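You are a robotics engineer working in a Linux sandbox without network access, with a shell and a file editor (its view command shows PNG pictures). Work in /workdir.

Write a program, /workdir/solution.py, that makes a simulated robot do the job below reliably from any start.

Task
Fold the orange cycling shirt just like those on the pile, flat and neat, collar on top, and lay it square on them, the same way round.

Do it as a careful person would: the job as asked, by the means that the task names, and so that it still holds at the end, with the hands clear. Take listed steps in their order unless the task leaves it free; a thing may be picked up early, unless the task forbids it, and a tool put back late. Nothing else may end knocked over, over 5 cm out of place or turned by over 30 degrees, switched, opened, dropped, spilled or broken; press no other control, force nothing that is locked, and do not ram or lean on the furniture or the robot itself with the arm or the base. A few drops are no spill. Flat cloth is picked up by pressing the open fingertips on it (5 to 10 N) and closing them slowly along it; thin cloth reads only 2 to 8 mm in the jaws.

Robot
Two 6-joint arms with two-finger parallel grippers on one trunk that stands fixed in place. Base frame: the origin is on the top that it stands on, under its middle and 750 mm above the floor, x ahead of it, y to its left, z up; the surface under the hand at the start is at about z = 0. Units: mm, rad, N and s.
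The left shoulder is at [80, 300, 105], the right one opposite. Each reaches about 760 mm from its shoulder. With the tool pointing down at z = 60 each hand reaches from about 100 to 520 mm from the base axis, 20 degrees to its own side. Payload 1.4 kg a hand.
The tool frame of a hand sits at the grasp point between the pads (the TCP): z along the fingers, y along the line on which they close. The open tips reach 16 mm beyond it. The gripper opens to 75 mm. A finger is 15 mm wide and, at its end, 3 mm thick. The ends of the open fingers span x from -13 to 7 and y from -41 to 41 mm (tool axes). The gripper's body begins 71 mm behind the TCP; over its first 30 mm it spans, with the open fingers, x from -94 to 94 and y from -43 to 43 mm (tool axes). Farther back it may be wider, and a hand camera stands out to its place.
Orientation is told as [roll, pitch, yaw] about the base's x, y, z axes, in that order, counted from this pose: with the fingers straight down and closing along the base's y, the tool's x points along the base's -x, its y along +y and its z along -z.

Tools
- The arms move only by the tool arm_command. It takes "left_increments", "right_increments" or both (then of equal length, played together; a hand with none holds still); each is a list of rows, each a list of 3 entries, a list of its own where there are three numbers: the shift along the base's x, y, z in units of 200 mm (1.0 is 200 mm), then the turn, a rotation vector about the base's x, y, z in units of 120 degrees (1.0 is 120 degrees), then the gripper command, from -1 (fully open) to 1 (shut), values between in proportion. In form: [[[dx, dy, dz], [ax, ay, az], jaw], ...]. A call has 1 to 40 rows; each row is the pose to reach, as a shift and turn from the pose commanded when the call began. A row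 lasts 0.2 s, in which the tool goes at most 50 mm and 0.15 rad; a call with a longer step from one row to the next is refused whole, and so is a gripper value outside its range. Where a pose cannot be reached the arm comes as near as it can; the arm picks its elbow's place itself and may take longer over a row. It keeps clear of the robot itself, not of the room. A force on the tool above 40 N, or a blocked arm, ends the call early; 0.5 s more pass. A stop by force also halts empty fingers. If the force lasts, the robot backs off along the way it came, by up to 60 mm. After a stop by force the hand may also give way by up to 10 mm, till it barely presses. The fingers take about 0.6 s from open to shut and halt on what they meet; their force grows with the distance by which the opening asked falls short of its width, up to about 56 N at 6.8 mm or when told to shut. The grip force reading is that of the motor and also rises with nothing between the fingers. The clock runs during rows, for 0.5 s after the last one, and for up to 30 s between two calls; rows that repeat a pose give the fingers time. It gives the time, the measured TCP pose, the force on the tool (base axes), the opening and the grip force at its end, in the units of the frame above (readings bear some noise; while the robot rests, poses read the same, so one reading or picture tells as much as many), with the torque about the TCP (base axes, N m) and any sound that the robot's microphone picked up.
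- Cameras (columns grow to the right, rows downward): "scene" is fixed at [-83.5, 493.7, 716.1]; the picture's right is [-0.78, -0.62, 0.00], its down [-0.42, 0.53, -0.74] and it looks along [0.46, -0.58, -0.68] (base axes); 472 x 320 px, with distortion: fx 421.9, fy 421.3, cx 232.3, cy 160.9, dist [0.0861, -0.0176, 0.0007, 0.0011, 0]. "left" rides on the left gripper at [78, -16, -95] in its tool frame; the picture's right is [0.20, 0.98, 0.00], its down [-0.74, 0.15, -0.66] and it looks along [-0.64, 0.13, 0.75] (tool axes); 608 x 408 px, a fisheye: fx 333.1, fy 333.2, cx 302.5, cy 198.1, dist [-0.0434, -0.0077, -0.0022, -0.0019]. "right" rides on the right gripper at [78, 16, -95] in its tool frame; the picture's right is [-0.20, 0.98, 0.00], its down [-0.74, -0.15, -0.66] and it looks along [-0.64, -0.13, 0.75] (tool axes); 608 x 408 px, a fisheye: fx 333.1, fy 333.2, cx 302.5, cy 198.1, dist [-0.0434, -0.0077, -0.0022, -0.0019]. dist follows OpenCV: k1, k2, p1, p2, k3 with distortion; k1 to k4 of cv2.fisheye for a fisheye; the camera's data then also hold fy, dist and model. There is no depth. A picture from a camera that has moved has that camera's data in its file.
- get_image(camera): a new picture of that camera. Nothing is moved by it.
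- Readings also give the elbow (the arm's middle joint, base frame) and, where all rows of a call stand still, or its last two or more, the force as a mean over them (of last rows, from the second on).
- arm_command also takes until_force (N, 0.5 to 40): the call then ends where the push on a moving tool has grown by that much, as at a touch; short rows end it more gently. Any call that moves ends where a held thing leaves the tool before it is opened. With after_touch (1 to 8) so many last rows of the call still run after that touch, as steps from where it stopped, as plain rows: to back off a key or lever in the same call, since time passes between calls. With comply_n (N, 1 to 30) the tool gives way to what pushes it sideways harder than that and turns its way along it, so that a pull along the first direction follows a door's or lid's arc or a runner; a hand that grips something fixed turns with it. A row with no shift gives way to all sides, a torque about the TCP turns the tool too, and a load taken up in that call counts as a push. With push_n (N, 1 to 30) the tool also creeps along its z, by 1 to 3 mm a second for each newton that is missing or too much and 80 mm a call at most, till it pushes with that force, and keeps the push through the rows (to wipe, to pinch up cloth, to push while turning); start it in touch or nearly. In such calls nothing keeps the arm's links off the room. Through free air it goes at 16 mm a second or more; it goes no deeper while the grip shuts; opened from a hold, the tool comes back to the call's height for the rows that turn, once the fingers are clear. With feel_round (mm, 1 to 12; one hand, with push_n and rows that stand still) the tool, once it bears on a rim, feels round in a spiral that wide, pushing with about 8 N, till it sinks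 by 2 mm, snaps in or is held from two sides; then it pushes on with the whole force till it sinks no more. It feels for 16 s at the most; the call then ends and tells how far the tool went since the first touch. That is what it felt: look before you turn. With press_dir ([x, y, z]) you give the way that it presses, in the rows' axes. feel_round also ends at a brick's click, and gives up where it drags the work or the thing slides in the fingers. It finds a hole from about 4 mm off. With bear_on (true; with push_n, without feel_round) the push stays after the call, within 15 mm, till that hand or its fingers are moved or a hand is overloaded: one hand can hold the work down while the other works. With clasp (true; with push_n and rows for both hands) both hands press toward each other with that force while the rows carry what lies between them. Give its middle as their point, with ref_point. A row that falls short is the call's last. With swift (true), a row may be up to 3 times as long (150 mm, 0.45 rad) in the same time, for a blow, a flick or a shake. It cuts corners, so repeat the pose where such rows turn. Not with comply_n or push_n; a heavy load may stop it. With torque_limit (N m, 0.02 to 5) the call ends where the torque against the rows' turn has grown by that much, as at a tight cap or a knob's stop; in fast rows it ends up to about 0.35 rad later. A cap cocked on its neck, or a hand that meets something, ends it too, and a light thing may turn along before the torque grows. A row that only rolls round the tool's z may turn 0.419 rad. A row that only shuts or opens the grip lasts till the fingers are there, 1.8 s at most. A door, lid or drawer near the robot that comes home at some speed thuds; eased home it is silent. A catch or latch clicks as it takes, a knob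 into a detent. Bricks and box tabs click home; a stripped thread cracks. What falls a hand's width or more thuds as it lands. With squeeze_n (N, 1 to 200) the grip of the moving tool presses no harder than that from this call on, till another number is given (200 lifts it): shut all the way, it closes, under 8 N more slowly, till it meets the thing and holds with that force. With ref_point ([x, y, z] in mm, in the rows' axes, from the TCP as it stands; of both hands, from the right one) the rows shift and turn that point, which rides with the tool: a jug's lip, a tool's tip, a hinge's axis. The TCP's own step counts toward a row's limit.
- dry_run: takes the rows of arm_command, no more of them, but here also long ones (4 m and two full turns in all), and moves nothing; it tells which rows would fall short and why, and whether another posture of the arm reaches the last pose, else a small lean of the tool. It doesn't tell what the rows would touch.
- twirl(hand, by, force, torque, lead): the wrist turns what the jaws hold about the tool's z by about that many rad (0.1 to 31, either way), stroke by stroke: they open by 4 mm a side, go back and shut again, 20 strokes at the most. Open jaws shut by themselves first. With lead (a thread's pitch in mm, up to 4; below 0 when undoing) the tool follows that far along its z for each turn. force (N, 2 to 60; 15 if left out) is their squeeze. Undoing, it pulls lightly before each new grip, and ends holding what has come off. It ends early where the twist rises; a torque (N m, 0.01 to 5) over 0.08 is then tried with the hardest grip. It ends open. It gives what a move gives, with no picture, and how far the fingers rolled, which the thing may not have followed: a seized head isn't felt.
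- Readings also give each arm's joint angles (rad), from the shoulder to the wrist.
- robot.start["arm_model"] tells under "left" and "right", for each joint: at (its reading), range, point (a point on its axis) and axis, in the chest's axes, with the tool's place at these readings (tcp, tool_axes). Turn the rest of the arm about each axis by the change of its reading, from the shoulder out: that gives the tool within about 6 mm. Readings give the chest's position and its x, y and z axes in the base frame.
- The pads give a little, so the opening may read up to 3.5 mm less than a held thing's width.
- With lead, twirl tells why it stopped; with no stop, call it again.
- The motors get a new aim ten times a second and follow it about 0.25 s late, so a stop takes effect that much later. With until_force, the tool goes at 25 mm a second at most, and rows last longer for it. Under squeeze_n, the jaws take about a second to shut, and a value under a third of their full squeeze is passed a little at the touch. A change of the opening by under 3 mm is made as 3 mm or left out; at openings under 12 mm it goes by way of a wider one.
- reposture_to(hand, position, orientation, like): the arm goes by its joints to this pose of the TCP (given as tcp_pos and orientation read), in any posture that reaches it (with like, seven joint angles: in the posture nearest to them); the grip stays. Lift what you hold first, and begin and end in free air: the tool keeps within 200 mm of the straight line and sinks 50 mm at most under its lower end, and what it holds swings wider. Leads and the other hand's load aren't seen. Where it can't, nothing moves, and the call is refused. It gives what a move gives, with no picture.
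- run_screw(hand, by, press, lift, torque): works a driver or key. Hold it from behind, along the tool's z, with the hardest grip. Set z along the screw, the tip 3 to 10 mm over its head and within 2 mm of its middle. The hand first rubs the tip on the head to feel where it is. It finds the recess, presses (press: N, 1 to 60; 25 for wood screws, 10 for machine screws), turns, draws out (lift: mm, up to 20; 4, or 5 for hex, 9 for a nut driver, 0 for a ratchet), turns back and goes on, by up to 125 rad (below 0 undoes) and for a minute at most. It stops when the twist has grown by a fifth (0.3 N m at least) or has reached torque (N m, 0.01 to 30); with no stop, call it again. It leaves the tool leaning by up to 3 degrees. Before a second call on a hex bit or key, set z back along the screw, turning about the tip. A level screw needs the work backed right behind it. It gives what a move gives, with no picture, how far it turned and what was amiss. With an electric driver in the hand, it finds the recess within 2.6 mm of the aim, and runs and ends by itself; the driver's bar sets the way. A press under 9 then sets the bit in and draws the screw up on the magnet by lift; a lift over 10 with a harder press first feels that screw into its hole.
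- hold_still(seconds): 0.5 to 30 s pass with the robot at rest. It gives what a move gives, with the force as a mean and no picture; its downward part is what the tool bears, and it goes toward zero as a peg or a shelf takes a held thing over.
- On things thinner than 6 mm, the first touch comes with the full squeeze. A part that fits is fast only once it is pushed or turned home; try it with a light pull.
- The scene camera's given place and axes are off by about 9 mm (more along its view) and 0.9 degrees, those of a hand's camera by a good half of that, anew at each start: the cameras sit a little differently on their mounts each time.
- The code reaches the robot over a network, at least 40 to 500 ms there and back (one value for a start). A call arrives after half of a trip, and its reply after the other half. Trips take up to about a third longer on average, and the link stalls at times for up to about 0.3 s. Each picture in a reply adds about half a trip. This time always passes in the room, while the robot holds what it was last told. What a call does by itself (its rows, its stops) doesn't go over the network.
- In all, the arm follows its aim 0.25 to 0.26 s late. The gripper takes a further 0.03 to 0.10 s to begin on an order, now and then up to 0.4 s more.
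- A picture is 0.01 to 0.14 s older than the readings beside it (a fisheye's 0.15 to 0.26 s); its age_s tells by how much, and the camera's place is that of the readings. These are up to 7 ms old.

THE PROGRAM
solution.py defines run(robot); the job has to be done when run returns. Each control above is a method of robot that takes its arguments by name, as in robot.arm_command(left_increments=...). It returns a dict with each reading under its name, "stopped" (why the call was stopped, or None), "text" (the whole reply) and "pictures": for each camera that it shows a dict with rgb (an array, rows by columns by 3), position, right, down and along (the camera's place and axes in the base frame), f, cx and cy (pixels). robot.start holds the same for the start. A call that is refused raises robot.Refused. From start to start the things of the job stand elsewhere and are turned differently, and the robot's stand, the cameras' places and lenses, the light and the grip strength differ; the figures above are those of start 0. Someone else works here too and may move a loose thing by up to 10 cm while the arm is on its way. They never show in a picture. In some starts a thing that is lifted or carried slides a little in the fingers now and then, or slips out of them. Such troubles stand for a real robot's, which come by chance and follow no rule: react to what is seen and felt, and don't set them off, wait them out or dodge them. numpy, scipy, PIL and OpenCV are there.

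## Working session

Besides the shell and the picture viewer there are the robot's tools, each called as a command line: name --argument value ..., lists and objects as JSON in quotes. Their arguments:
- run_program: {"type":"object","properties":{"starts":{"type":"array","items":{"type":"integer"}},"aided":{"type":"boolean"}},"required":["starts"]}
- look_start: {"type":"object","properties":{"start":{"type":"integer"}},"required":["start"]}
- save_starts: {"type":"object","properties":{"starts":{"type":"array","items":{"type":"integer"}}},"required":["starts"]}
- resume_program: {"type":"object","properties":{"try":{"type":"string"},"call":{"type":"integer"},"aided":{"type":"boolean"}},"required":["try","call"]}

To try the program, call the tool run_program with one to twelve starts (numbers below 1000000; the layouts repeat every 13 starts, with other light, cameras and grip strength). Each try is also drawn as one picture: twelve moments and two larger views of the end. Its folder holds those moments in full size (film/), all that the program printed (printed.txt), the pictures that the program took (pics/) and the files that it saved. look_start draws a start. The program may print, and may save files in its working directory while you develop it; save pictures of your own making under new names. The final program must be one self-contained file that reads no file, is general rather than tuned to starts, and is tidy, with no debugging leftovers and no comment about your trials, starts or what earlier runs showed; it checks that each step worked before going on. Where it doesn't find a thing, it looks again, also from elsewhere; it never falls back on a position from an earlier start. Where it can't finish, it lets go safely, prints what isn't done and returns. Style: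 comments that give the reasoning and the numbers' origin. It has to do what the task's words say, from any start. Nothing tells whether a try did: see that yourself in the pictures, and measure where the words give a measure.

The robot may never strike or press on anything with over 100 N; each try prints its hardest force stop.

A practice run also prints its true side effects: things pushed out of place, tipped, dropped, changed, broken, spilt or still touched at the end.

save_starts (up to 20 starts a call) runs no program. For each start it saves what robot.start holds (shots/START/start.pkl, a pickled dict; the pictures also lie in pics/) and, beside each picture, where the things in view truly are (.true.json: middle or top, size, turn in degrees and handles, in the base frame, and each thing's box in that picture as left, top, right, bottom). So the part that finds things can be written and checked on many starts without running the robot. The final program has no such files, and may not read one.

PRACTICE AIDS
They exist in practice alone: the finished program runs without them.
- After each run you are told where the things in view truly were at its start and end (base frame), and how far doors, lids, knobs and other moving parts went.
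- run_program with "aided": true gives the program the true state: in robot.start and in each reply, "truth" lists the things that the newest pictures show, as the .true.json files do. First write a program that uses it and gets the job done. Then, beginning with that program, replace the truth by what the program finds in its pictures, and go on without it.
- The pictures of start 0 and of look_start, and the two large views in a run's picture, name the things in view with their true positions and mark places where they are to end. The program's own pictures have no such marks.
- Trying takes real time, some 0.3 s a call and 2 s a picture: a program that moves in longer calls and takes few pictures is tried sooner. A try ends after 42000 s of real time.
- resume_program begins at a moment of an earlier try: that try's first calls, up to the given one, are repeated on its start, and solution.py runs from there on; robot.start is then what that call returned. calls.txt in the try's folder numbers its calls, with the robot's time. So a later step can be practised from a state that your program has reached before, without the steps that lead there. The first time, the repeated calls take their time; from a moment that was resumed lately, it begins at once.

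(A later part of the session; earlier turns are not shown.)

```bash
cd /workdir; cut -c1-220 runs/030_start79/log.txt | grep -v "^ *moved" | head -230
```

```text
== survey
 t=1.3 l n=3 tip [325. 443. 224.] err [3. 1. 5.] lean 27 hd 119 F [ 0.1 -0.5  1.3] gap 75.0 q [-0.5 -0.1  1.5  1.3  1.6  0. ] sw  
 t=3.6 r n=8 tip [ 365. -222.  436.] err [ 0. -1. -3.] lean 54 hd -145 F [0.9 0.  0.3] gap 0.0 q [ 0.6 -0.1  0.9  1.4  1.9 -1.6] sw  
FOUND 540 6.36
 t=5.8 r n=5 tip [242. -42. 157.] err [2. 1. 1.] lean 7 hd 145 F [1.1 0.5 1.4] gap 0.0 q [1.  0.2 1.4 1.4 1.6 0. ] sw  
 t=8.2 r n=8 tip [310. -95. 442.] err [-0.  1. -3.] lean 54 hd -1 F [-1.3  0.2 -1.4] gap 0.0 q [ 0.4 -0.1  1.   1.4  1.3  1.9] sw  
 t=10.1 r n=6 tip [ 349. -361.  222.] err [-2.  1.  2.] lean 26 hd 78 F [0.2 0.4 0.7] gap 0.0 q [-0.2 -0.1  1.5  1.3  1.6 -0. ] sw  
 t=12.0 l n=6 tip [337. 133. 443.] err [ 1.  0. -3.] lean 54 hd -170 F [1.3 0.7 0.5] gap 0.0 q [ 0.3 -0.2  1.   1.4  1.3  1.9] sw  
 t=14.3 l n=8 tip [281. 124. 165.] err [ 2. -1.  4.] lean 7 hd 52 F [0.6 0.2 0.5] gap 0.0 q [0.7 0.1 1.5 1.4 1.6 0. ] sw  
 t=16.3 l n=6 tip [388. 255. 431.] err [ 3.  1. -2.] lean 52 hd -45 F [ 0.3 -1.7  0.2] gap 0.0 q [ 0.2 -0.1  1.   1.4  1.5 -2. ] sw  
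CAL [88. 36.] -1.7 [435. 167.] 0.29 [array([ 1.9, -0.2,  0.8, -1.1,  1.2, -1.8]), array([-0.9,  0.2,  0.6,  3.7, -0.1, -2.6])]
VARIANT 1 {'CREASE_AT_SHOULDER': 8, 'CREASE_AT_HEM': -18}
 t=21.4 l n=14 tip [309. 512. 438.] err [0. 0. 0.] lean 53 hd -98 F [ 0.  -0.6 -2.1] gap 0.0 q [-0.9 -0.2  0.9  1.4  1.5  1.9] sw  
 t=24.9 l n=13 tip [359. 550. 316.] err [-1. -1.  3.] lean 34 hd 7 F [0.6 0.1 0.6] gap 0.0 q [-0.5  0.1  1.1  1.4  1.9 -1.9] sw  
HEIGHT [47.34 43.67]
PILE [294. 496.] 10.3 222.0 178.0 42.0
== fold_sleeve
PLAN l 11.2
  PLANDETAIL [225. 249.   2.] reach 173 lean 10 hd 56 [ 0.38  0.05  2.26  1.    1.6  -0.2 ]
  PLANDETAIL [227. 214.  41.] reach 188 lean 2 hd 65 [ 0.47 -0.1   2.2   1.07  1.58  0.04]
  PLANDETAIL [226. 155.  66.] reach 221 lean 0 hd 79 [ 0.63 -0.04  2.04  1.14  1.57  0.45]
  PLANDETAIL [218.  97.  64.] reach 257 lean 0 hd 93 [0.79 0.06 1.95 1.14 1.57 0.85]
  PLANDETAIL [203.  43.  39.] reach 294 lean 0 hd 106 [0.93 0.16 1.93 1.05 1.57 1.22]
  PLANDETAIL [193.  15.  14.] reach 314 lean 0 hd 113 [1.   0.24 1.94 0.96 1.57 1.41]
 t=28.8 l n=5 tip [228. 249. 110.] err [ 2. -0. -2.] lean 9 hd 53 F [2.8 0.  0.6] gap 30.0 q [ 0.3 -0.1  1.9  1.4  1.5 -0.3] sw  
 t=29.8 l n=2 tip [227. 248.  58.] err [ 2. -1.  1.] lean 10 hd 56 F [0.2 1.  0.9] gap 30.0 q [ 0.4 -0.   2.1  1.2  1.6 -0.2]   
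INPLACE left 172 [-2.79 -1.15] 0.59
 t=30.9 l n=1 tip [221. 249.  35.] err [ 1. -0.  1.] lean 13 hd 56 F [0.1 0.3 1. ] gap 30.0 q [ 0.4  0.   2.2  1.2  1.6 -0.2]   
 t=32.6 l n=5 tip [221. 248.   2.] err [ 1. -1.  2.] lean 13 hd 56 F [0.6 0.  1. ] gap 30.0 q [ 0.4  0.1  2.2  1.   1.6 -0.2]   
 t=36.4 l n=16 tip [224. 248.   0.] err [-10.   7.  12.] lean 13 hd 56 F [0.  0.9 8.7] gap 2.9 q [ 0.4  0.1  2.2  1.   1.6 -0.2]   
 t=37.8 l n=4 tip [219. 249.  24.] err [-1. -0. -2.] lean 14 hd 56 F [-1.6  1.2 -0.7] gap 2.9 q [ 0.4  0.1  2.2  1.1  1.6 -0.2]   
GAP fold_sleeve 2.9
 t=39.4 l n=4 tip [201.  46.  39.] err [-2.  4.  0.] lean 0 hd 106 F [-2.3  3.8 -2.2] gap 2.9 q [0.9 0.2 1.9 1.  1.6 1.2] sw  
 t=40.5 l n=2 tip [193.  16.  16.] err [-0.  1.  2.] lean 0 hd 113 F [-1.1  3.7 -0.3] gap 2.9 q [1.  0.2 1.9 1.  1.6 1.4]   
 t=42.2 l n=5 tip [208. -14.  25.] err [ 0.  3. -3.] lean 1 hd 113 F [-0.6  2.1 -1. ] gap 24.1 q [1.  0.4 1.7 1.1 1.6 1.4]   
 t=43.6 l n=4 tip [208. -15. 113.] err [ 1.  2. -6.] lean 1 hd 113 F [ 0.8  0.5 -1. ] gap 24.1 q [1.  0.3 1.4 1.4 1.6 1.4]   
 t=45.3 l n=5 tip [290.  71. 445.] err [ 2. -1. -0.] lean 54 hd 176 F [-1.7  0.6 -4.2] gap 0.0 q [ 0.5 -0.1  0.9  1.4  1.3  1.9] sw  
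WATCH left [88. 59.] -3.9
== fold_sleeve
PLAN l 0.0
  PLANDETAIL [ 203. -167.    2.] reach 488 lean 0 hd 118 [1.19 0.92 0.92 1.3  1.57 1.67]
  PLANDETAIL [ 209. -132.   41.] reach 457 lean 0 hd 109 [1.15 0.78 1.01 1.35 1.57 1.49]
  PLANDETAIL [214. -73.  66.] reach 404 lean 0 hd 95 [1.09 0.58 1.24 1.32 1.57 1.17]
  PLANDETAIL [211. -14.  64.] reach 349 lean 0 hd 81 [1.03 0.4  1.52 1.22 1.57 0.87]
  PLANDETAIL [201.  41.  39.] reach 295 lean 0 hd 68 [0.99 0.25 1.83 1.07 1.57 0.61]
  PLANDETAIL [195.  69.  14.] reach 267 lean 0 hd 61 [0.97 0.19 2.01 0.95 1.57 0.47]
 t=48.1 l n=5 tip [ 201. -168.  105.] err [-1. -1. -6.] lean 9 hd 121 F [-0.2 -0.6 -0.4] gap 30.0 q [1.2 0.8 0.8 1.4 1.5 1.7] sw  
 t=49.2 l n=2 tip [ 202. -168.   60.] err [-1. -1.  3.] lean 5 hd 121 F [-3.7  7.3 -2.6] gap 30.0 q [1.2 0.9 0.8 1.4 1.5 1.7]   
INPLACE left 117 [ 0.63 -5.02] 0.35
 t=50.3 l n=1 tip [ 207. -171.   36.] err [1. 0. 2.] lean 2 hd 120 F [1.1 0.8 0. ] gap 30.0 q [1.2 0.9 0.8 1.4 1.5 1.7]   
 t=52.0 l n=5 tip [ 206. -173.    5.] err [ 1. -2.  7.] lean 1 hd 118 F [ 2.1 -2.7  4. ] gap 30.0 q [1.2 0.9 0.9 1.3 1.6 1.7]   
 t=56.0 l n=17 tip [ 207. -174.    4.] err [  2. -20.  37.] lean 1 hd 118 F [0.8 0.  8. ] gap 2.9 q [1.2 1.  0.9 1.3 1.6 1.7]   
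 t=57.7 l n=5 tip [ 207. -171.   23.] err [ 2. -0. -3.] lean 0 hd 118 F [ 3.1 -5.8  0.7] gap 2.9 q [1.2 1.  0.8 1.4 1.6 1.7]   
GAP fold_sleeve 2.9
 t=59.1 l n=4 tip [202.  37.  38.] err [ 1. -4. -1.] lean 0 hd 69 F [ 1.9 -4.8  0. ] gap 2.9 q [1.  0.3 1.8 1.1 1.6 0.6] sw  
 t=60.1 l n=2 tip [197.  64.  14.] err [ 2. -4.  0.] lean 0 hd 62 F [ 1.6 -2.6  1.5] gap 2.9 q [1.  0.2 2.  0.9 1.6 0.5]   
 t=61.8 l n=5 tip [208. 102.  24.] err [-3.  2. -5.] lean 1 hd 61 F [ 0.  -1.1 -1. ] gap 24.1 q [0.9 0.1 2.  1.  1.6 0.4]   
 t=63.3 l n=4 tip [210. 101. 116.] err [-1.  1. -4.] lean 1 hd 61 F [-1.2  1.1 -3. ] gap 24.1 q [0.9 0.1 1.7 1.4 1.6 0.4]   
 t=65.4 l n=7 tip [379. 216. 433.] err [ 1.  1. -0.] lean 52 hd -53 F [-0.7 -0.9 -3. ] gap 0.0 q [ 0.3 -0.1  0.9  1.4  1.5 -2. ] sw  
WATCH left [92. 44.] -1.8
STEPS 17.85 17.85
== fold_in_half
STRIP [92.19 38.68] 0.25 [414.53 -17.2 ] -0.09 62.0 70
  PLANDETAIL [512.  85.   2.] [506. -39.   2.] sep 125 gap 27 14 11 -14/  1 cam-1.0  16/  3 cam-1.0 [0.3 0.8 1.2 1.1 1.3 1.9] [ 0.5  1.   0.8  1.2  1.4 -0.9]
  PLANDETAIL [509. 103.  24.] [515. -21.  24.] sep 124 gap 25 14 11 -10/ -1 cam-1.0  12/ 11 cam-1.0 [0.3 0.8 1.1 1.2 1.4 1.9] [ 0.6  1.   0.8  1.1  1.5 -0.9]
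  PLANDETAIL [576. 103.  22.] [582. -21.  22.] sep 124 gap 29 14 11  -8/ 10 cam-1.0  14/ 23 cam-1.0 [0.3 0.9 0.9 1.1 1.5 1.9] [ 0.5  1.   0.8  0.9  1.5 -1. ]
  PLANDETAIL [536. 103.  48.] [542. -21.  48.] sep 124 gap 26 14 13  -7/  5 cam-1.0  12/ 18 cam-1.0 [0.3 0.8 0.9 1.3 1.5 1.9] [ 0.6  0.9  0.8  1.1  1.5 -0.9]
  PLANDETAIL [458. 102.  92.] [462. -22.  92.] sep 124 gap 25 14 9  -8/ -4 cam-1.0  13/  8 cam-1.0 [0.3 0.6 1.1 1.4 1.4 1.9] [ 0.6  0.8  0.8  1.3  1.5 -0.9]
  PLANDETAIL [359. 102. 108.] [362. -22. 108.] sep 124 gap 24 14 9  -9/-11 cam-1.0  15/ -1 cam-1.0 [0.4 0.3 1.5 1.4 1.3 1.9] [ 0.7  0.5  1.2  1.3  1.4 -0.8]
  PLANDETAIL [261. 102.  78.] [262. -23.  78.] sep 124 gap 25 14 9 -15/-22 cam-1.0   8/ -4 cam-1.0 [0.4 0.2 1.9 1.3 1.2 1.9] [ 0.9  0.3  1.6  1.2  1.4 -0.7]
  PLANDETAIL [210. 101.  46.] [210. -23.  45.] sep 124 gap 24 14 13 -14/-25 cam-1.0   3/  3 cam-1.0 [0.5 0.1 2.1 1.2 1.2 1.9] [ 1.2  0.3  1.8  1.   1.6 -0.5]
  PLANDETAIL [182. 101.  18.] [182. -23.  18.] sep 124 gap 24 14 13 -14/-24 cam-1.0   2/  6 cam-1.0 [0.5 0.  2.3 1.  1.1 1.9] [ 1.3  0.2  1.9  0.9  1.7 -0.5]
PLAN lr 24.3
 t=73.7 l n=12 tip [510.  84. 116.] err [-1. -1.  4.] lean 18 hd -175 F [-0.5  0.7  0.4] gap 30.0 q [0.3 0.7 1.  1.3 1.3 1.9] sw  
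 t=75.5 r n=6 tip [505. -39. 114.] err [-1.  1.  2.] lean 27 hd 169 F [-4.8 -2.3 -1.9] gap 30.0 q [ 0.5  0.8  0.8  1.2  1.3 -0.9] sw  
 t=76.5 l n=2 tip [512.  84.  63.] err [ 0. -1.  7.] lean 16 hd -175 F [-0.7 -0.3  0.6] gap 30.0 q [0.3 0.8 1.  1.2 1.3 1.9]   
 t=76.5 r n=2 tip [505. -38.  63.] err [-1.  2.  6.] lean 23 hd 169 F [-6.3 -3.  -1.6] gap 30.0 q [ 0.5  0.9  0.8  1.2  1.3 -0.9]   
INPLACE left 98 [-3.53  4.04] 1.23
INPLACE right 32 [-2.32  1.42] 2.99
 t=78.5 l n=1 tip [506.  89.  34.] err [-2. -2.  1.] lean 15 hd -175 F [-5.5  1.4 -1.6] gap 30.0 q [0.3 0.8 1.1 1.2 1.3 1.9]   
 t=78.5 r n=1 tip [506. -41.  38.] err [ 1. -1.  4.] lean 20 hd 170 F [-2.6 -2.2 -1.6] gap 30.0 q [ 0.5  0.9  0.8  1.2  1.3 -0.9]   
 t=80.3 l n=5 tip [510.  89.   8.] err [ 1. -2.  8.] lean 15 hd -175 F [ 0.3 -0.3  1.3] gap 30.0 q [0.3 0.8 1.2 1.1 1.3 1.9]   
 t=80.3 r n=5 tip [505. -40.   7.] err [ 0. -1.  6.] lean 17 hd 170 F [-6.  -3.4 -1.1] gap 30.0 q [ 0.5  1.   0.8  1.2  1.4 -0.9]   
 t=84.3 l n=17 tip [502.  88.   6.] err [ 16. -22.  44.] lean 15 hd -175 F [ 0.1 -0.6  1.1] gap 5.5 q [0.3 0.8 1.2 1.1 1.3 1.9]  stopped in row 14 (left hand): the held thing left the tool; the commanded pose is now the 
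 t=84.3 r n=17 tip [499. -39.   5.] err [13. 12. 42.] lean 16 hd 171 F [ 0.3  0.  -0.2] gap 4.0 q [ 0.5  1.   0.8  1.2  1.3 -0.9]  stopped in row 14 (left hand): the held thing left the tool; the commanded pose is now th
 t=85.4 l n=2 tip [502.  94.  11.] err [ -5.   2. -14.] lean 14 hd -175 F [ 1.7 -1.7 -0.4] gap 3.1 q [0.3 0.8 1.2 1.1 1.3 1.9]   
 t=85.4 r n=2 tip [501. -40.  14.] err [ -3.  -1. -13.] lean 17 hd 171 F [4.8 2.8 0.3] gap 1.2 q [ 0.5  1.   0.8  1.2  1.3 -0.9]   
GAP fold_in_half 3.1 1.2
 t=86.4 l n=1 tip [504.  92.   7.] err [-4.  1. -6.] lean 14 hd -175 F [ 5.9 -0.9  0.7] gap 3.1 q [0.3 0.8 1.2 1.1 1.3 1.9]   
 t=86.4 r n=1 tip [502. -40.   8.] err [-2. -2. -6.] lean 16 hd 171 F [-5.9 -2.8 -0.9] gap 1.2 q [ 0.5  1.   0.8  1.2  1.4 -0.9]   
 t=92.9 l n=4 tip [503.  96.  12.] err [ -5.   4. -16.] lean 13 hd -175 F [ 2.1 -0.8  0.6] gap 30.1 q [0.3 0.8 1.2 1.1 1.3 1.9]   
 t=92.9 r n=4 tip [502. -42.  18.] err [ -3.  -2. -10.] lean 16 hd 171 F [-3.4 -2.  -2.3] gap 30.1 q [ 0.5  1.   0.8  1.2  1.4 -0.9]   
 t=94.6 l n=4 tip [506. 113. 106.] err [ -2.   5. -14.] lean 16 hd -175 F [ 1.4  0.6 -1.1] gap 30.1 q [0.2 0.6 1.1 1.2 1.3 1.9]   
 t=94.6 r n=4 tip [501. -54. 107.] err [ -3.   2. -14.] lean 22 hd 171 F [ 1.3  2.1 -0.2] gap 30.1 q [ 0.5  0.8  0.8  1.3  1.4 -0.9]   
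FAILED fold_in_half
 t=96.4 r n=6 tip [ 348. -362.  218.] err [-3.  0. -1.] lean 25 hd 78 F [1.2 0.3 2.1] gap 30.1 q [-0.2 -0.1  1.5  1.3  1.6 -0. ] sw  
 t=98.0 l n=5 tip [286.  76. 440.] err [-3.  4. -5.] lean 53 hd 176 F [-0.3  0.7 -4.7] gap 0.0 q [ 0.5 -0.2  1.   1.4  1.3  1.9] sw  
WATCH left [85. 50.] -1.1
== fold_in_half
STRIP [83.94 43.89] -0.73 [416.51  -3.19] -0.01 62.0 80
  PLANDETAIL [499.  98.   2.] [504. -27.   2.] sep 125 gap 28 9 9 -17/ -1 cam 1.0  17/  5 cam-0.9 [ 0.4  0.8  1.   1.2  1.3 -1.2] [ 0.5  1.   0.8  1.2  1.4 -0.8]
  PLANDETAIL [501. 101.  24.] [508. -24.  24.] sep 124 gap 25 9 9 -16/  0 cam 1.0  17/  8 cam-0.9 [ 0.4  0.8  1.   1.2  1.3 -1.2] [ 0.5  1.   0.8  1.2  1.4 -0.8]
  PLANDETAIL [578. 100.  22.] [585. -25.  22.] sep 124 gap 30 9 9 -15/ 13 cam 1.0  18/ 22 cam-0.9 [ 0.4  1.   0.8  1.1  1.4 -1.2] [ 0.5  1.   0.8  0.9  1.5 -0.9]
  PLANDETAIL [538. 100.  48.] [545. -24.  48.] sep 124 gap 25 9 9 -14/  7 cam 1.0  18/ 16 cam-0.9 [ 0.4  0.9  0.8  1.3  1.4 -1.2] [ 0.5  0.9  0.8  1.1  1.4 -0.9]
  PLANDETAIL [460. 101.  92.] [464. -23.  92.] sep 124 gap 24 9 9 -17/ -3 cam 1.0  17/  7 cam-0.9 [ 0.4  0.7  0.9  1.4  1.3 -1.1] [ 0.6  0.8  0.8  1.3  1.4 -0.9]
  PLANDETAIL [362. 102. 108.] [364. -22. 108.] sep 124 gap 24 9 9 -20/-12 cam 0.9  15/ -3 cam-1.0 [ 0.5  0.4  1.3  1.4  1.1 -1.1] [ 0.7  0.5  1.1  1.4  1.3 -0.8]
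  PLANDETAIL [263. 104.  78.] [264. -21.  78.] sep 124 gap 25 9 9 -23/-19 cam 0.9  16/-12 cam-1.0 [ 0.5  0.2  1.8  1.3  1.1 -1. ] [ 0.8  0.3  1.6  1.2  1.2 -0.8]
  PLANDETAIL [212. 104.  46.] [211. -20.  45.] sep 124 gap 25 9 9 -24/-16 cam 0.9  17/-10 cam-0.9 [ 0.7  0.   2.1  1.   1.1 -0.9] [ 1.   0.2  1.9  0.9  1.3 -0.7]
  PLANDETAIL [185. 105.  18.] [183. -19.  18.] sep 124 gap 28 8 9 -14/-21 cam 1.0   9/  7 cam-1.0 [ 0.8  0.1  2.1  1.   1.1 -0.8] [ 1.3  0.1  2.   0.8  1.6 -0.6]
PLAN lr 26.1
 t=104.4 l n=9 tip [494. 102. 109.] err [-4.  4. -3.] lean 23 hd -1 F [-1.   0.4 -0.6] gap 30.0 q [ 0.4  0.7  0.9  1.3  1.2 -1.2] sw  
 t=106.0 r n=5 tip [500. -27. 103.] err [-4.  1. -9.] lean 27 hd 164 F [-4.  -2.  -2.2] gap 30.1 q [ 0.5  0.8  0.8  1.2  1.3 -0.7] sw  
 t=107.2 l n=2 tip [496. 100.  57.] err [-3.  3. -0.] lean 21 hd -1 F [-5.5  2.2 -1.6] gap 30.0 q [ 0.4  0.8  0.9  1.3  1.2 -1.2]   
 t=107.2 r n=2 tip [502. -27.  57.] err [-2. -0. -1.] lean 23 hd 164 F [5.8 3.9 2. ] gap 30.1 q [ 0.5  0.9  0.8  1.2  1.3 -0.7]   
INPLACE left 43 [ 2.51 -6.88] 1.41
INPLACE right 67 [4.51 0.78] 1.52
 t=108.8 l n=1 tip [504.  93.  36.] err [-0.  5.  2.] lean 22 hd -1 F [ 3.6 -1.2  0.7] gap 30.0 q [ 0.4  0.8  1.   1.2  1.2 -1.2]   
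 t=108.8 r n=1 tip [505. -26.  34.] err [-5.  0. -0.] lean 22 hd 165 F [-6.  -2.1 -1.1] gap 30.1 q [ 0.5  0.9  0.8  1.2  1.3 -0.8]   
 t=110.7 l n=5 tip [503.  91.   5.] err [-1.  4.  3.] lean 22 hd -2 F [-5.7  0.7  2.2] gap 30.0 q [ 0.4  0.8  1.1  1.1  1.2 -1.2]   
 t=110.7 r n=5 tip [508. -26.   8.] err [-1. -0.  6.] lean 20 hd 165 F [4.  2.5 5. ] gap 30.3 q [ 0.5  1.   0.8  1.1  1.3 -0.8]   
 t=115.1 l n=17 tip [497.  93.   2.] err [11. -6. 35.] lean 21 hd -1 F [-1.6 -0.1 11.7] gap 4.0 q [ 0.4  0.8  1.1  1.1  1.2 -1.2]   
 t=115.1 r n=17 tip [500. -27.   3.] err [11. 14. 41.] lean 19 hd 165 F [-0.8  0.1 12.9] gap 1.3 q [ 0.5  1.   0.8  1.2  1.3 -0.8]   
 t=117.3 l n=5 tip [498.  93.  14.] err [ -5.   5. -12.] lean 22 hd -1 F [-2.1  0.8 -1.2] gap 3.6 q [ 0.4  0.8  1.   1.2  1.2 -1.2]   
 t=117.3 r n=5 tip [503. -28.  11.] err [ -6.  -1. -15.] lean 20 hd 165 F [ 1.   0.5 -0.8] gap 1.3 q [ 0.5  1.   0.8  1.2  1.3 -0.8]   
GAP fold_in_half 3.6 1.3
 t=118.2 l n=1 tip [501.  92.   8.] err [-3.  4. -5.] lean 22 hd -2 F [ 5.9 -2.   1.8] gap 3.6 q [ 0.4  0.8  1.1  1.1  1.2 -1.2]   
 t=118.2 r n=1 tip [506. -28.  10.] err [-3. -1. -4.] lean 20 hd 165 F [-4.4 -2.  -1.4] gap 1.3 q [ 0.5  1.   0.8  1.1  1.3 -0.8]   
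 t=125.6 l n=4 tip [500.  92.  16.] err [ -3.   5. -12.] lean 22 hd -2 F [ 6.  -1.4 -0.2] gap 29.5 q [ 0.4  0.8  1.1  1.1  1.2 -1.2]   
 t=125.6 r n=4 tip [505. -29.  12.] err [ -4.  -2. -17.] lean 19 hd 165 F [-3.1 -1.8 -3. ] gap 30.4 q [ 0.5  1.   0.8  1.2  1.3 -0.8]   
 t=127.3 l n=4 tip [501. 106. 107.] err [ -2.   4. -13.] lean 25 hd -2 F [ 1.6 -0.3 -0.1] gap 29.5 q [ 0.4  0.6  1.   1.2  1.2 -1.2]   
 t=127.3 r n=4 tip [507. -41. 110.] err [ -3.   1. -10.] lean 25 hd 165 F [-5.7 -1.9 -2.9] gap 30.4 q [ 0.5  0.8  0.8  1.2  1.3 -0.8]   
FAILED fold_in_half
 t=128.9 r n=5 tip [ 348. -363.  221.] err [-3. -1.  2.] lean 25 hd 79 F [ 1.6 -0.3  1. ] gap 30.4 q [-0.2 -0.1  1.5  1.3  1.6 -0. ] sw  
 t=131.4 l n=9 tip [289.  76. 440.] err [ 0.  5. -5.] lean 54 hd 177 F [ 1.3  0.7 -0.4] gap 0.0 q [ 0.5 -0.2  1.   1.4  1.3  1.9] sw  
WATCH left [93. 44.] -3.2
== fold_in_half
STRIP [92.31 41.22] -0.57 [416.47  -2.22] -0.01 62.0 70
  PLANDETAIL [503.  97.   2.] [508. -27.   2.] sep 125 gap 28 9 9 -17/ -1 cam 1.0  17/  6 cam-0.9 [ 0.4  0.9  1.   1.2  1.3 -1.2] [ 0.5  1.   0.8  1.1  1.4 -0.7]
  PLANDETAIL [505.  99.  24.] [513. -25.  24.] sep 124 gap 25 9 9 -15/  1 cam 1.0  17/  9 cam-0.9 [ 0.4  0.8  0.9  1.2  1.3 -1.2] [ 0.5  1.   0.8  1.1  1.4 -0.7]
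  PLANDETAIL [572.  98.  22.] [580. -26.  22.] sep 124 gap 27 9 9 -14/ 12 cam 1.0  18/ 22 cam-0.9 [ 0.4  1.   0.8  1.1  1.5 -1.2] [ 0.5  1.   0.8  0.9  1.5 -0.8]
  PLANDETAIL [533.  99.  48.] [540. -25.  48.] sep 124 gap 25 9 9 -14/  6 cam 1.0  18/ 16 cam-0.9 [ 0.4  0.9  0.8  1.3  1.4 -1.2] [ 0.5  0.9  0.8  1.1  1.4 -0.8]
  PLANDETAIL [456. 100.  92.] [460. -25.  92.] sep 124 gap 24 9 9 -17/ -3 cam 1.0  17/  6 cam-0.9 [ 0.4  0.7  0.9  1.4  1.3 -1.1] [ 0.6  0.8  0.8  1.3  1.4 -0.8]
  PLANDETAIL [358. 101. 108.] [361. -24. 108.] sep 124 gap 24 9 9 -21/-13 cam 0.9  15/ -3 cam-1.0 [ 0.5  0.4  1.3  1.4  1.1 -1.1] [ 0.7  0.5  1.1  1.4  1.3 -0.9]
  PLANDETAIL [261. 102.  78.] [261. -23.  78.] sep 124 gap 25 9 9 -23/-19 cam 0.9  16/-12 cam-0.9 [ 0.6  0.2  1.8  1.2  1.1 -1. ] [ 0.8  0.3  1.6  1.2  1.2 -0.9]
  PLANDETAIL [210. 102.  46.] [210. -22.  45.] sep 124 gap 25 9 9 -23/-16 cam 0.9  17/ -9 cam-0.9 [ 0.7 -0.   2.1  1.   1.1 -0.8] [ 1.   0.1  1.9  0.9  1.3 -0.8]
  PLANDETAIL [183. 102.  18.] [182. -22.  18.] sep 124 gap 28 8 9 -15/-20 cam 1.0   9/  6 cam-0.9 [ 0.8  0.1  2.1  1.   1.1 -0.8] [ 1.3  0.1  2.1  0.8  1.6 -0.6]
PLAN lr 26.0
 t=137.6 l n=9 tip [501. 101. 107.] err [-2.  4. -4.] lean 23 hd 0 F [-4.1  0.6 -2.7] gap 30.0 q [ 0.4  0.7  0.9  1.3  1.2 -1.2] sw  
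 t=139.2 r n=5 tip [502. -27. 107.] err [-5.  1. -5.] lean 27 hd 160 F [-4.3 -1.1 -1.8] gap 30.4 q [ 0.5  0.8  0.8  1.2  1.3 -0.7] sw  
 t=140.2 l n=2 tip [501. 100.  57.] err [-2.  4.  0.] lean 20 hd -0 F [ 1.4 -1.1 -0.2] gap 30.0 q [ 0.4  0.8  0.9  1.3  1.2 -1.2]   
 t=140.2 r n=2 tip [504. -28.  60.] err [-4. -0.  3.] lean 23 hd 160 F [-7.8 -3.6 -2.2] gap 30.4 q [ 0.5  0.9  0.8  1.2  1.3 -0.7]   
INPLACE left 53 [-4.31 -1.79] 1.79
INPLACE right 46 [-1.76  2.99] 1.26
 t=141.9 l n=1 tip [499.  97.  28.] err [-1.  5. -5.] lean 21 hd -1 F [ 1.2 -0.5  1.7] gap 30.0 q [ 0.4  0.8  1.   1.2  1.2 -1.2]   
 t=141.9 r n=1 tip [508. -25.  36.] err [-3. -1.  2.] lean 22 hd 161 F [-7.4 -3.3 -2.4] gap 30.4 q [ 0.5  0.9  0.8  1.2  1.3 -0.7]   
 t=143.7 l n=5 tip [501.  96.   5.] err [1. 4. 4.] lean 21 hd -1 F [0.6 0.3 0.9] gap 30.0 q [ 0.4  0.8  1.1  1.1  1.2 -1.2]   
 t=143.7 r n=5 tip [510. -25.   9.] err [-1. -1.  7.] lean 20 hd 161 F [-4.9 -3.1 -1.2] gap 30.4 q [ 0.5  1.   0.8  1.1  1.3 -0.7]   
 t=147.9 l n=17 tip [495.  98.   2.] err [12. -4. 34.] lean 20 hd -1 F [ 1.2 -0.2 13.1] gap 2.9 q [ 0.4  0.8  1.1  1.1  1.2 -1.2]   
 t=147.9 r n=17 tip [502. -24.   5.] err [13. 14. 41.] lean 19 hd 161 F [ 2.2  2.2 12.1] gap 1.5 q [ 0.5  1.   0.8  1.2  1.3 -0.7]   
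 t=149.6 l n=5 tip [496.  97.  12.] err [ -4.   6. -14.] lean 21 hd -1 F [-1.   0.1 -0.6] gap 2.9 q [ 0.4  0.8  1.   1.2  1.2 -1.2]   
 t=149.6 r n=5 tip [506. -25.  17.] err [-4. -0. -9.] lean 20 hd 161 F [-5.4 -2.9 -1.7] gap 1.5 q [ 0.5  1.   0.8  1.2  1.3 -0.7]   
GAP fold_in_half 2.9 1.5
 t=150.6 l n=1 tip [497.  98.   5.] err [-3.  6. -8.] lean 20 hd -1 F [ 7.5 -2.3  1.4] gap 2.9 q [ 0.4  0.8  1.1  1.1  1.2 -1.2]   
 t=150.6 r n=1 tip [507. -26.  10.] err [-3. -2. -4.] lean 19 hd 161 F [1.8 0.3 0.4] gap 1.5 q [ 0.5  1.   0.8  1.1  1.3 -0.7]   
 t=152.4 l n=4 tip [497.  97.  14.] err [ -3.   6. -13.] lean 21 hd -1 F [ 1.5 -0.7 -1. ] gap 29.8 q [ 0.4  0.8  1.1  1.1  1.2 -1.2]   
 t=152.4 r n=4 tip [506. -26.  15.] err [ -4.  -2. -13.] lean 19 hd 161 F [ 3.9  1.3 -1. ] gap 29.5 q [ 0.5  1.   0.8  1.2  1.3 -0.7]   
 t=154.1 l n=4 tip [497. 111. 106.] err [ -2.   4. -14.] lean 24 hd -1 F [-3.9  1.4 -3.8] gap 29.8 q [ 0.4  0.6  1.   1.2  1.2 -1.2]   
 t=154.1 r n=4 tip [508. -38. 110.] err [ -4.   0. -10.] lean 26 hd 162 F [-5.5 -1.5 -3.2] gap 29.5 q [ 0.5  0.8  0.8  1.2  1.3 -0.7]   
FAILED fold_in_half
 t=155.7 r n=5 tip [ 350. -364.  224.] err [-1. -2.  5.] lean 25 hd 79 F [ 0.7 -0.4  1.9] gap 29.5 q [-0.2 -0.1  1.5  1.3  1.6 -0. ] sw  
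 t=158.1 l n=9 tip [288.  76. 439.] err [-1.  4. -6.] lean 54 hd 176 F [-0.1  0.3 -2.3] gap 0.0 q [ 0.5 -0.2  1.   1.4  1.3  1.9] sw  
WATCH left [93. 45.] -3.0
== fold_in_half
STRIP [92.53 41.2 ] -0.4 [415.83  -0.66] 0.0 62.0 70
  PLANDETAIL [497. 100.   2.] [500. -25.   2.] sep 125 gap 29 9 9 -17/ -1 cam 1.0  17/  4 cam-0.9 [ 0.4  0.8  1.1  1.1  1.3 -1.2] [ 0.5  1.   0.8  1.2  1.3 -0.8]
  PLANDETAIL [500. 100.  24.] [504. -24.  24.] sep 124 gap 25 9 9 -17/  1 cam 1.0  17/  7 cam-0.9 [ 0.4  0.8  1.   1.2  1.3 -1.2] [ 0.5  1.   0.8  1.2  1.4 -0.8]
  PLANDETAIL [567. 100.  22.] [570. -24.  22.] sep 124 gap 29 9 9 -15/ 11 cam 1.0  18/ 19 cam-0.9 [ 0.4  0.9  0.8  1.1  1.4 -1.2] [ 0.5  1.   0.8  0.9  1.4 -0.9]
  PLANDETAIL [528. 100.  48.] [532. -24.  48.] sep 124 gap 25 9 9 -15/  5 cam 1.0  18/ 13 cam-0.9 [ 0.4  0.9  0.8  1.3  1.4 -1.2] [ 0.5  0.9  0.8  1.1  1.4 -0.9]
  PLANDETAIL [452. 101.  92.] [454. -23.  92.] sep 124 gap 24 9 9 -17/ -4 cam 1.0  17/  6 cam-1.0 [ 0.4  0.7  0.9  1.4  1.3 -1.1] [ 0.6  0.7  0.9  1.3  1.4 -0.9]
  PLANDETAIL [356. 101. 108.] [357. -23. 108.] sep 124 gap 24 9 9 -20/-13 cam 0.9  15/ -4 cam-1.0 [ 0.5  0.4  1.3  1.4  1.1 -1.1] [ 0.7  0.5  1.2  1.3  1.3 -0.8]
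  PLANDETAIL [260. 102.  78.] [260. -22.  78.] sep 124 gap 25 9 9 -23/-19 cam 0.9  16/-12 cam-1.0 [ 0.6  0.2  1.8  1.2  1.1 -1. ] [ 0.8  0.3  1.6  1.2  1.2 -0.8]
  PLANDETAIL [210. 103.  46.] [209. -22.  45.] sep 124 gap 25 9 9 -23/-16 cam 0.9  17/ -9 cam-0.9 [ 0.7 -0.   2.1  1.   1.1 -0.8] [ 1.   0.1  1.9  0.9  1.3 -0.7]
  PLANDETAIL [183. 103.  18.] [182. -21.  18.] sep 124 gap 27 8 9 -14/-21 cam 1.0   9/  7 cam-1.0 [ 0.8  0.1  2.1  1.   1.1 -0.8] [ 1.3  0.1  2.1  0.8  1.6 -0.6]
PLAN lr 26.2
 t=164.3 l n=9 tip [493. 105. 109.] err [-4.  6. -4.] lean 23 hd 0 F [-4.3  0.6 -1.8] gap 30.0 q [ 0.4  0.7  1.   1.3  1.2 -1.2] sw  
 t=166.0 r n=5 tip [495. -21. 106.] err [-4.  4. -6.] lean 27 hd 166 F [-4.8 -0.4 -2.7] gap 29.5 q [ 0.5  0.8  0.8  1.2  1.3 -0.8] sw  
 t=167.1 l n=2 tip [495. 104.  57.] err [-2.  5.  1.] lean 21 hd 0 F [-6.6  2.7 -1.8] gap 30.0 q [ 0.4  0.8  1.   1.3  1.2 -1.2]   
 t=167.1 r n=2 tip [497. -23.  58.] err [-3.  2.  1.] lean 23 hd 166 F [0.9 0.4 0.4] gap 29.5 q [ 0.5  0.9  0.8  1.2  1.3 -0.8]   
INPLACE left 45 [-0.93 -1.51] 2.3
INPLACE right 59 [1.41 3.92] 1.64
 t=168.7 l n=1 tip [496. 100.  36.] err [-1.  6.  2.] lean 22 hd -0 F [0.6 0.3 1.5] gap 30.0 q [ 0.4  0.8  1.1  1.2  1.2 -1.2]   
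 t=168.7 r n=1 tip [501. -22.  37.] err [-4.  1.  3.] lean 22 hd 166 F [0.4 1.  1.6] gap 29.5 q [ 0.5  0.9  0.8  1.2  1.3 -0.8]   
 t=170.4 l n=5 tip [498.  98.   5.] err [0. 5. 3.] lean 21 hd -0 F [0.3 0.5 1.8] gap 30.0 q [ 0.4  0.8  1.1  1.1  1.2 -1.2]   
 t=170.4 r n=5 tip [505. -24.   8.] err [-0. -1.  7.] lean 20 hd 167 F [-1.7 -1.5  1.7] gap 29.5 q [ 0.5  1.   0.8  1.1  1.3 -0.8]   
 t=174.9 l n=17 tip [491. 101.   1.] err [11. -4. 33.] lean 21 hd -0 F [-3.9  1.2 11.4] gap 3.4 q [ 0.4  0.8  1.1  1.1  1.2 -1.2]   
 t=174.9 r n=17 tip [496. -23.   4.] err [10. 14. 41.] lean 19 hd 167 F [ 1.4  1.9 12.6] gap 1.6 q [ 0.5  1.   0.8  1.2  1.3 -0.8]   
 t=176.7 l n=5 tip [494.  98.  16.] err [-3.  4. -9.] lean 21 hd -1 F [ 6.4 -1.5  0.2] gap 3.4 q [ 0.4  0.8  1.1  1.1  1.2 -1.2]   
 t=176.7 r n=5 tip [499. -23.  14.] err [ -6.  -0. -13.] lean 20 hd 167 F [3.2 1.9 0. ] gap 1.6 q [ 0.5  1.   0.8  1.2  1.3 -0.8]   
GAP fold_in_half 3.4 1.6
 t=178.6 l n=5 tip [561.  97.  20.] err [-6.  3. -1.] lean 21 hd -1 F [ 2.7 -0.1  0.5] gap 3.4 q [ 0.4  0.9  0.9  1.   1.4 -1.2]   
 t=178.6 r n=5 tip [568. -27.  20.] err [-6. -4. -1.] lean 26 hd 168 F [-6.3 -3.4 -1. ] gap 1.6 q [ 0.5  1.   0.8  1.   1.4 -0.9]   
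APART 27.28 3
 t=181.7 l n=12 tip [263. 106.  72.] err [ 3.  5. -7.] lean 30 hd -0 F [ 3.  -1.9  0.9] gap 3.4 q [ 0.5  0.2  1.8  1.2  1.  -1. ]   
 t=181.7 r n=12 tip [260. -25.  74.] err [ 1. -2. -5.] lean 20 hd -173 F [3.2 2.2 1.7] gap 1.6 q [ 0.8  0.3  1.6  1.2  1.2 -0.8]   
TRAILED [102, 115] 175 [-1.32  8.68 -0.01  1.72 -6.7  -2.75  2.29]
APART 18.26 3
APART 28.65 2
 t=184.8 l n=8 tip [187. 108.  15.] err [ 2.  4. -3.] lean 26 hd -0 F [2.2 0.9 1.4] gap 3.4 q [ 0.8  0.1  2.2  1.   1.1 -0.8]   
 t=184.8 r n=8 tip [176. -12.  20.] err [-1. -1.  2.] lean 12 hd -167 F [0.7 1.  1.8] gap 1.6 q [ 1.3  0.1  2.   0.8  1.6 -0.5]   
 t=186.9 l n=5 tip [144. 111.  24.] err [-1.  6. -8.] lean 28 hd 1 F [ 0.5  0.6 -1. ] gap 18.4 q [ 0.8 -0.   2.2  1.   1.1 -0.7]   
 t=186.9 r n=5 tip [137. -15.  25.] err [-1. -4. -7.] lean 11 hd -166 F [-0.5 -2.3 -1.7] gap 17.6 q [ 1.4  0.1  2.   0.8  1.6 -0.4]   
 t=188.6 l n=4 tip [142. 124. 113.] err [-4.  5. -7.] lean 28 hd 1 F [-0.9  0.1 -1.3] gap 18.4 q [ 0.8 -0.2  2.   1.3  1.1 -0.7]   
 t=188.6 r n=4 tip [135. -27. 114.] err [-3. -1. -6.] lean 16 hd -166 F [ 0.8  0.1 -2.6] gap 17.6 q [ 1.4 -0.1  1.9  1.1  1.6 -0.4]   
 t=190.6 r n=7 tip [ 347. -364.  214.] err [-4. -2. -6.] lean 25 hd 78 F [-2.2  0.3 -0.8] gap 17.6 q [-0.2 -0.1  1.5  1.3  1.6 -0. ] sw  
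 t=193.1 l n=9 tip [339.  62. 402.] err [-2.  4. -4.] lean 46 hd 176 F [-2.1  0.4 -2.1] gap 0.0 q [ 0.6 -0.   0.9  1.4  1.5  1.9] sw  
NOTCH 10.09 12.83
PACKET left [227.  55.] 12.0 227.0 167.0
 t=195.2 l n=6 tip [281. 548. 430.] err [ 0.  6. -7.] lean 51 hd -91 F [-0.4  0.9  1.5] gap 0.0 q [-1.  -0.1  1.   1.4  1.5  2. ] sw  
PILE [291. 494.] 10.6 222.0 178.0 42.0
LAYSTRAIN [511.51]
GOAL [ 380 -160] 10.0 55.69
== slide
PLAN r 0.0
  PLANDETAIL [227.  55.   6.] reach 392 lean 0 hd 57 [1.03 0.5  1.6  1.03 1.57 1.6 ]
  PLANDETAIL [265.   1.   6.] reach 365 lean 0 hd 87 [0.88 0.5  1.61 1.03 1.57 0.94]
  PLANDETAIL [304. -53.   6.] reach 347 lean 0 hd 116 [0.76 0.5  1.62 1.03 1.57 0.3 ]
  PLANDETAIL [ 342. -106.    6.] reach 342 lean 0 hd 146 [ 0.64  0.47  1.65  1.02  1.57 -0.34]
  PLANDETAIL [ 380. -160.    6.] reach 349 lean 0 hd 176 [ 0.51  0.44  1.7   1.    1.57 -0.98]
  PLANDETAIL [ 380. -160.    6.] reach 349 lean 0 hd -155 [ 0.53  0.37  1.81  0.97  1.57 -1.48]
  PLANDETAIL [ 380. -160.    6.] reach 349 lean 0 hd -125 [ 0.52  0.29  1.9   0.94  1.57 -2.01]
```

```bash
cd /workdir; for r in 023 030; do for d in runs/${r}_start*; do s=${d##*start}; echo "$r $s L$((s%13)) | $(grep -E '^STRIP' $d/log.txt | tail -1 | cut -c7-) | $(grep '^GAP fold_in_half' $d/log.txt | cut -c18- | tr '\n' ';') | $(grep '^TRAILED' $d/log.txt | cut -c9-) | $(grep '^PACKET' $d/log.txt | awk '{print $(NF-1)"x"$NF}' | tr '\n' ' ') | $(grep '^GAP lay' $d/log.txt | cut -c9-|tr '\n' ';')"; done; done
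```

```text
023 64 L12 | [ 147.61 -300.5 ] 31.6 [412.41  12.73] 0.04 62.0 100 | 2.9 1.9; | [95, 85] 150 [-3.98 -5.69  0.02 -2.73 -2.21  2.33  4.66] | 225.0x164.0 227.0x163.0 227.0x163.0 230.0x173.0  | 7.0 6.0;
023 65 L0 | [93.88 16.41] -7.43 [413.37   2.5 ] 0.02 62.0 60 | 3.0 3.5; | [104, 69] 160 [-4.08  2.45 -0.05  0.97  2.06 -2.07 -3.9 ] | 220.0x169.0 222.0x171.0 220.0x170.0 230.0x179.0 228.0x180.0 227.0x180.0  | 6.9 8.1;
023 66 L1 | [86.   55.05] -3.78 [ 4.1404e+02 -3.5000e-01] 0.02 62.0 80 | 3.1 2.5; | [68, 112] 170 [ 1.03 18.57 -0.02  0.71  1.91 -0.23  2.72] | 231.0x167.0 232.0x166.0 232.0x166.0 240.0x181.0 231.0x188.0 238.0x192.0 238.0x192.0 237.0x193.0  | 6.5 6.2;5.3 5.2;
023 67 L2 | [72.32 25.86] -5.14 [416.34   1.82] 0.01 62.0 90 | 2.7 5.4; | [118, 65] 166 [ -4.49 -28.39   0.09   4.18  -1.61  -2.34  -3.07] | 228.0x173.0 224.0x172.0 225.0x171.0 222.0x193.0 227.0x206.0 227.0x207.0 226.0x207.0  | 6.1 4.8;4.8 3.4;
023 68 L3 | [98.66 37.06] -4.01 [413.77  11.07] 0.05 62.0 70 | 2.9 3.4; | [76, 84] 143 [-4.48 -5.15  0.01 -1.95 -1.34  1.48  0.14] | 231.0x179.0 231.0x177.0 232.0x177.0 237.0x185.0 236.0x185.0 237.0x185.0  | 6.2 6.2;
023 69 L4 | [ 160.17 -291.22] 32.18 [412.49  19.2 ] 0.09 62.0 80 | 3.4 1.9; | [136, 83] 187 [ 0.58 -3.16 -0.02 -1.34 -5.48  0.94  0.96] | 228.0x163.0 229.0x163.0 229.0x162.0 236.0x180.0  | 6.1 6.5;
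023 70 L5 | [ 151.71 -298.21] 37.12 [413.06  12.23] 0.06 62.23 90 | 3.1 3.8; | [133, 81] 189 [-1.87 -7.36 -0.01 -0.86 -7.22  0.09  0.37] | 230.0x172.0 232.0x170.0 231.0x170.0 235.0x188.0 231.0x195.0  | 6.2 5.5;5.9 5.4;
023 71 L6 | [ 171.85 -314.8 ] 38.07 [414.59  18.69] 0.07 64.77 100 | 3.2 3.7; | [127, 83] 179 [-2.66 -5.12  0.01 -1.46 -6.92  1.63  1.94] | 228.0x172.0 229.0x171.0 229.0x171.0 233.0x180.0  | 7.5 5.4;
023 72 L7 | [79.21 -1.8 ] 0.51 [413.16  -2.64] -0.01 65.15 70 | 2.4 3.0; | [76, 115] 167 [-4.45  9.42 -0.02 -3.53 -0.48  3.15  3.88] | 221.0x176.0 221.0x176.0 220.0x176.0 225.0x183.0 226.0x183.0 225.0x184.0  | 6.3 6.0;
023 73 L8 | [ 90.51 -35.19] 5.23 [417.53   2.32] 0.01 62.0 70 | 3.2 4.8; | [128, 74] 165 [ 2.82 -9.76 -0.02  1.14 -1.04 -1.44 -1.12] | 224.0x168.0 223.0x171.0 224.0x168.0 226.0x168.0 228.0x168.0 226.0x168.0  | 5.0 4.0;
023 74 L9 | [87.76 52.89] -0.88 [416.65  -7.59] -0.05 64.37 70 | 2.7 2.3; | [90, 88] 160 [-4.7  18.44 -0.02 -1.47 -0.07  0.86  4.95] | 227.0x169.0 227.0x166.0 226.0x166.0 233.0x178.0 232.0x178.0 236.0x179.0 234.0x180.0 234.0x180.0  | 6.6 6.6;
023 75 L10 | [ 148.89 -277.42] 30.14 [416.43   9.57] 0.05 62.0 80 | 2.7 3.1; | [121, 77] 168 [ 7.48 -4.11 -0.02  0.7  -1.75  0.55  0.02] | 226.0x166.0 228.0x163.0 228.0x163.0 239.0x187.0  | 6.8 6.3;
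030 76 L11 | [ 140.43 -270.14] 31.0 [413.23  12.07] 0.03 66.03 90 | 3.8 3.3; | [138, 79] 181 [ 0.85 -3.    0.02  1.95  2.13 -2.6  -3.87] | 216.0x178.0 217.0x177.0 217.0x177.0 227.0x184.0  | 6.8 7.0;
030 77 L12 | [ 143.83 -280.07] 27.79 [411.53   1.42] 0.02 68.02 90 | 3.1 3.8; | [144, 79] 183 [ 3.51  6.59 -0.04 -1.44 -1.37  0.61  3.6 ] | 226.0x181.0 227.0x178.0 227.0x178.0 236.0x189.0  | 6.1 6.8;
030 78 L0 | [87.22 26.02] -7.87 [412.71  -1.74] 0.0 71.88 70 | 2.8 3.6; | [118, 55] 155 [-2.28  9.27 -0.06  0.19  0.06  1.04  1.17] | 220.0x181.0 218.0x179.0 218.0x180.0 234.0x189.0 233.0x188.0  | 6.0 6.8;
030 79 L1 | [92.53 41.2 ] -0.4 [415.83  -0.66] 0.0 62.0 70 | 3.1 1.2;3.6 1.3;2.9 1.5;3.4 1.6; | [102, 115] 175 [-1.32  8.68 -0.01  1.72 -6.7  -2.75  2.29] | 227.0x167.0 225.0x166.0 224.0x167.0 227.0x180.0 230.0x181.0 228.0x181.0  | 6.3 5.1;
030 80 L2 | [78.97 28.45] -6.78 [416.22  15.7 ] 0.06 69.55 80 | 3.6 4.5; | [117, 73] 167 [-7.71  2.76 -0.04 -0.55 -1.61  0.09  1.38] | 223.0x187.0 220.0x185.0 222.0x186.0 228.0x195.0 229.0x195.0 228.0x194.0  | 6.9 6.3;
030 81 L3 | [96.79  4.57] 3.13 [415.47  -1.53] -0.01 66.78 50 | 3.4 2.9; | [68, 102] 161 [ 0.57  3.18 -0.   -2.18  1.16  3.73  0.36] | 229.0x177.0 229.0x174.0 229.0x174.0 239.0x183.0 237.0x182.0 237.0x183.0  | 7.0 5.0;
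030 82 L4 | [ 158.59 -292.11] 35.13 [412.6    4.24] 0.02 70.68 80 | 3.2 2.7; | [122, 81] 179 [  7.38 -13.99   0.03  -2.8   -8.71  -0.26  -1.51] | 223.0x177.0 224.0x177.0 224.0x176.0 235.0x187.0  | 6.7 5.9;
030 83 L5 | [ 153.05 -292.96] 31.3 [413.71  15.32] 0.05 65.14 90 | 3.0 3.2; | [126, 82] 183 [ -2.55 -12.29   0.02  -0.58 -10.37   1.41   0.45] | 231.0x171.0 232.0x171.0 231.0x171.0 238.0x180.0  | 5.6 6.4;
030 84 L6 | [ 161.44 -291.5 ] 30.35 [413.5   15.15] 0.06 73.62 80 | 2.2 1.8; | [127, 70] 169 [-0.1  -8.35  0.02 -0.42 -7.51  4.47  2.28] | 234.0x181.0 236.0x184.0 236.0x183.0 247.0x195.0  | 6.5 6.1;
030 86 L8 | [88.9  -4.13] -1.37 [413.46  23.38] 0.12 64.58 60 | 2.7 3.4; | [129, 52] 148 [-11.23  -8.8   -0.04  -0.23  -3.44  -1.08  -0.23] | 229.0x169.0 229.0x171.0 231.0x170.0 230.0x175.0 231.0x175.0 229.0x174.0  | 6.3 5.4;
030 87 L9 | [85.55 56.59] -1.61 [4.1622e+02 3.7000e-01] 0.01 70.6 80 | 3.6 1.7; | [81, 99] 165 [-2.22 29.73 -0.05 -1.9   2.38  3.45  6.95] | 226.0x177.0 225.0x178.0 223.0x176.0 236.0x186.0 236.0x185.0 235.0x186.0  | 6.5 5.8;
030 88 L10 | [ 134.51 -287.67] 27.49 [411.69  15.93] 0.07 70.31 100 | 2.4 2.4; | [87, 77] 141 [ 2.08 -5.33 -0.03 -3.62 -5.46  1.02  1.42] | 235.0x177.0 238.0x177.0 238.0x176.0 242.0x188.0  | 6.4 5.6;
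```

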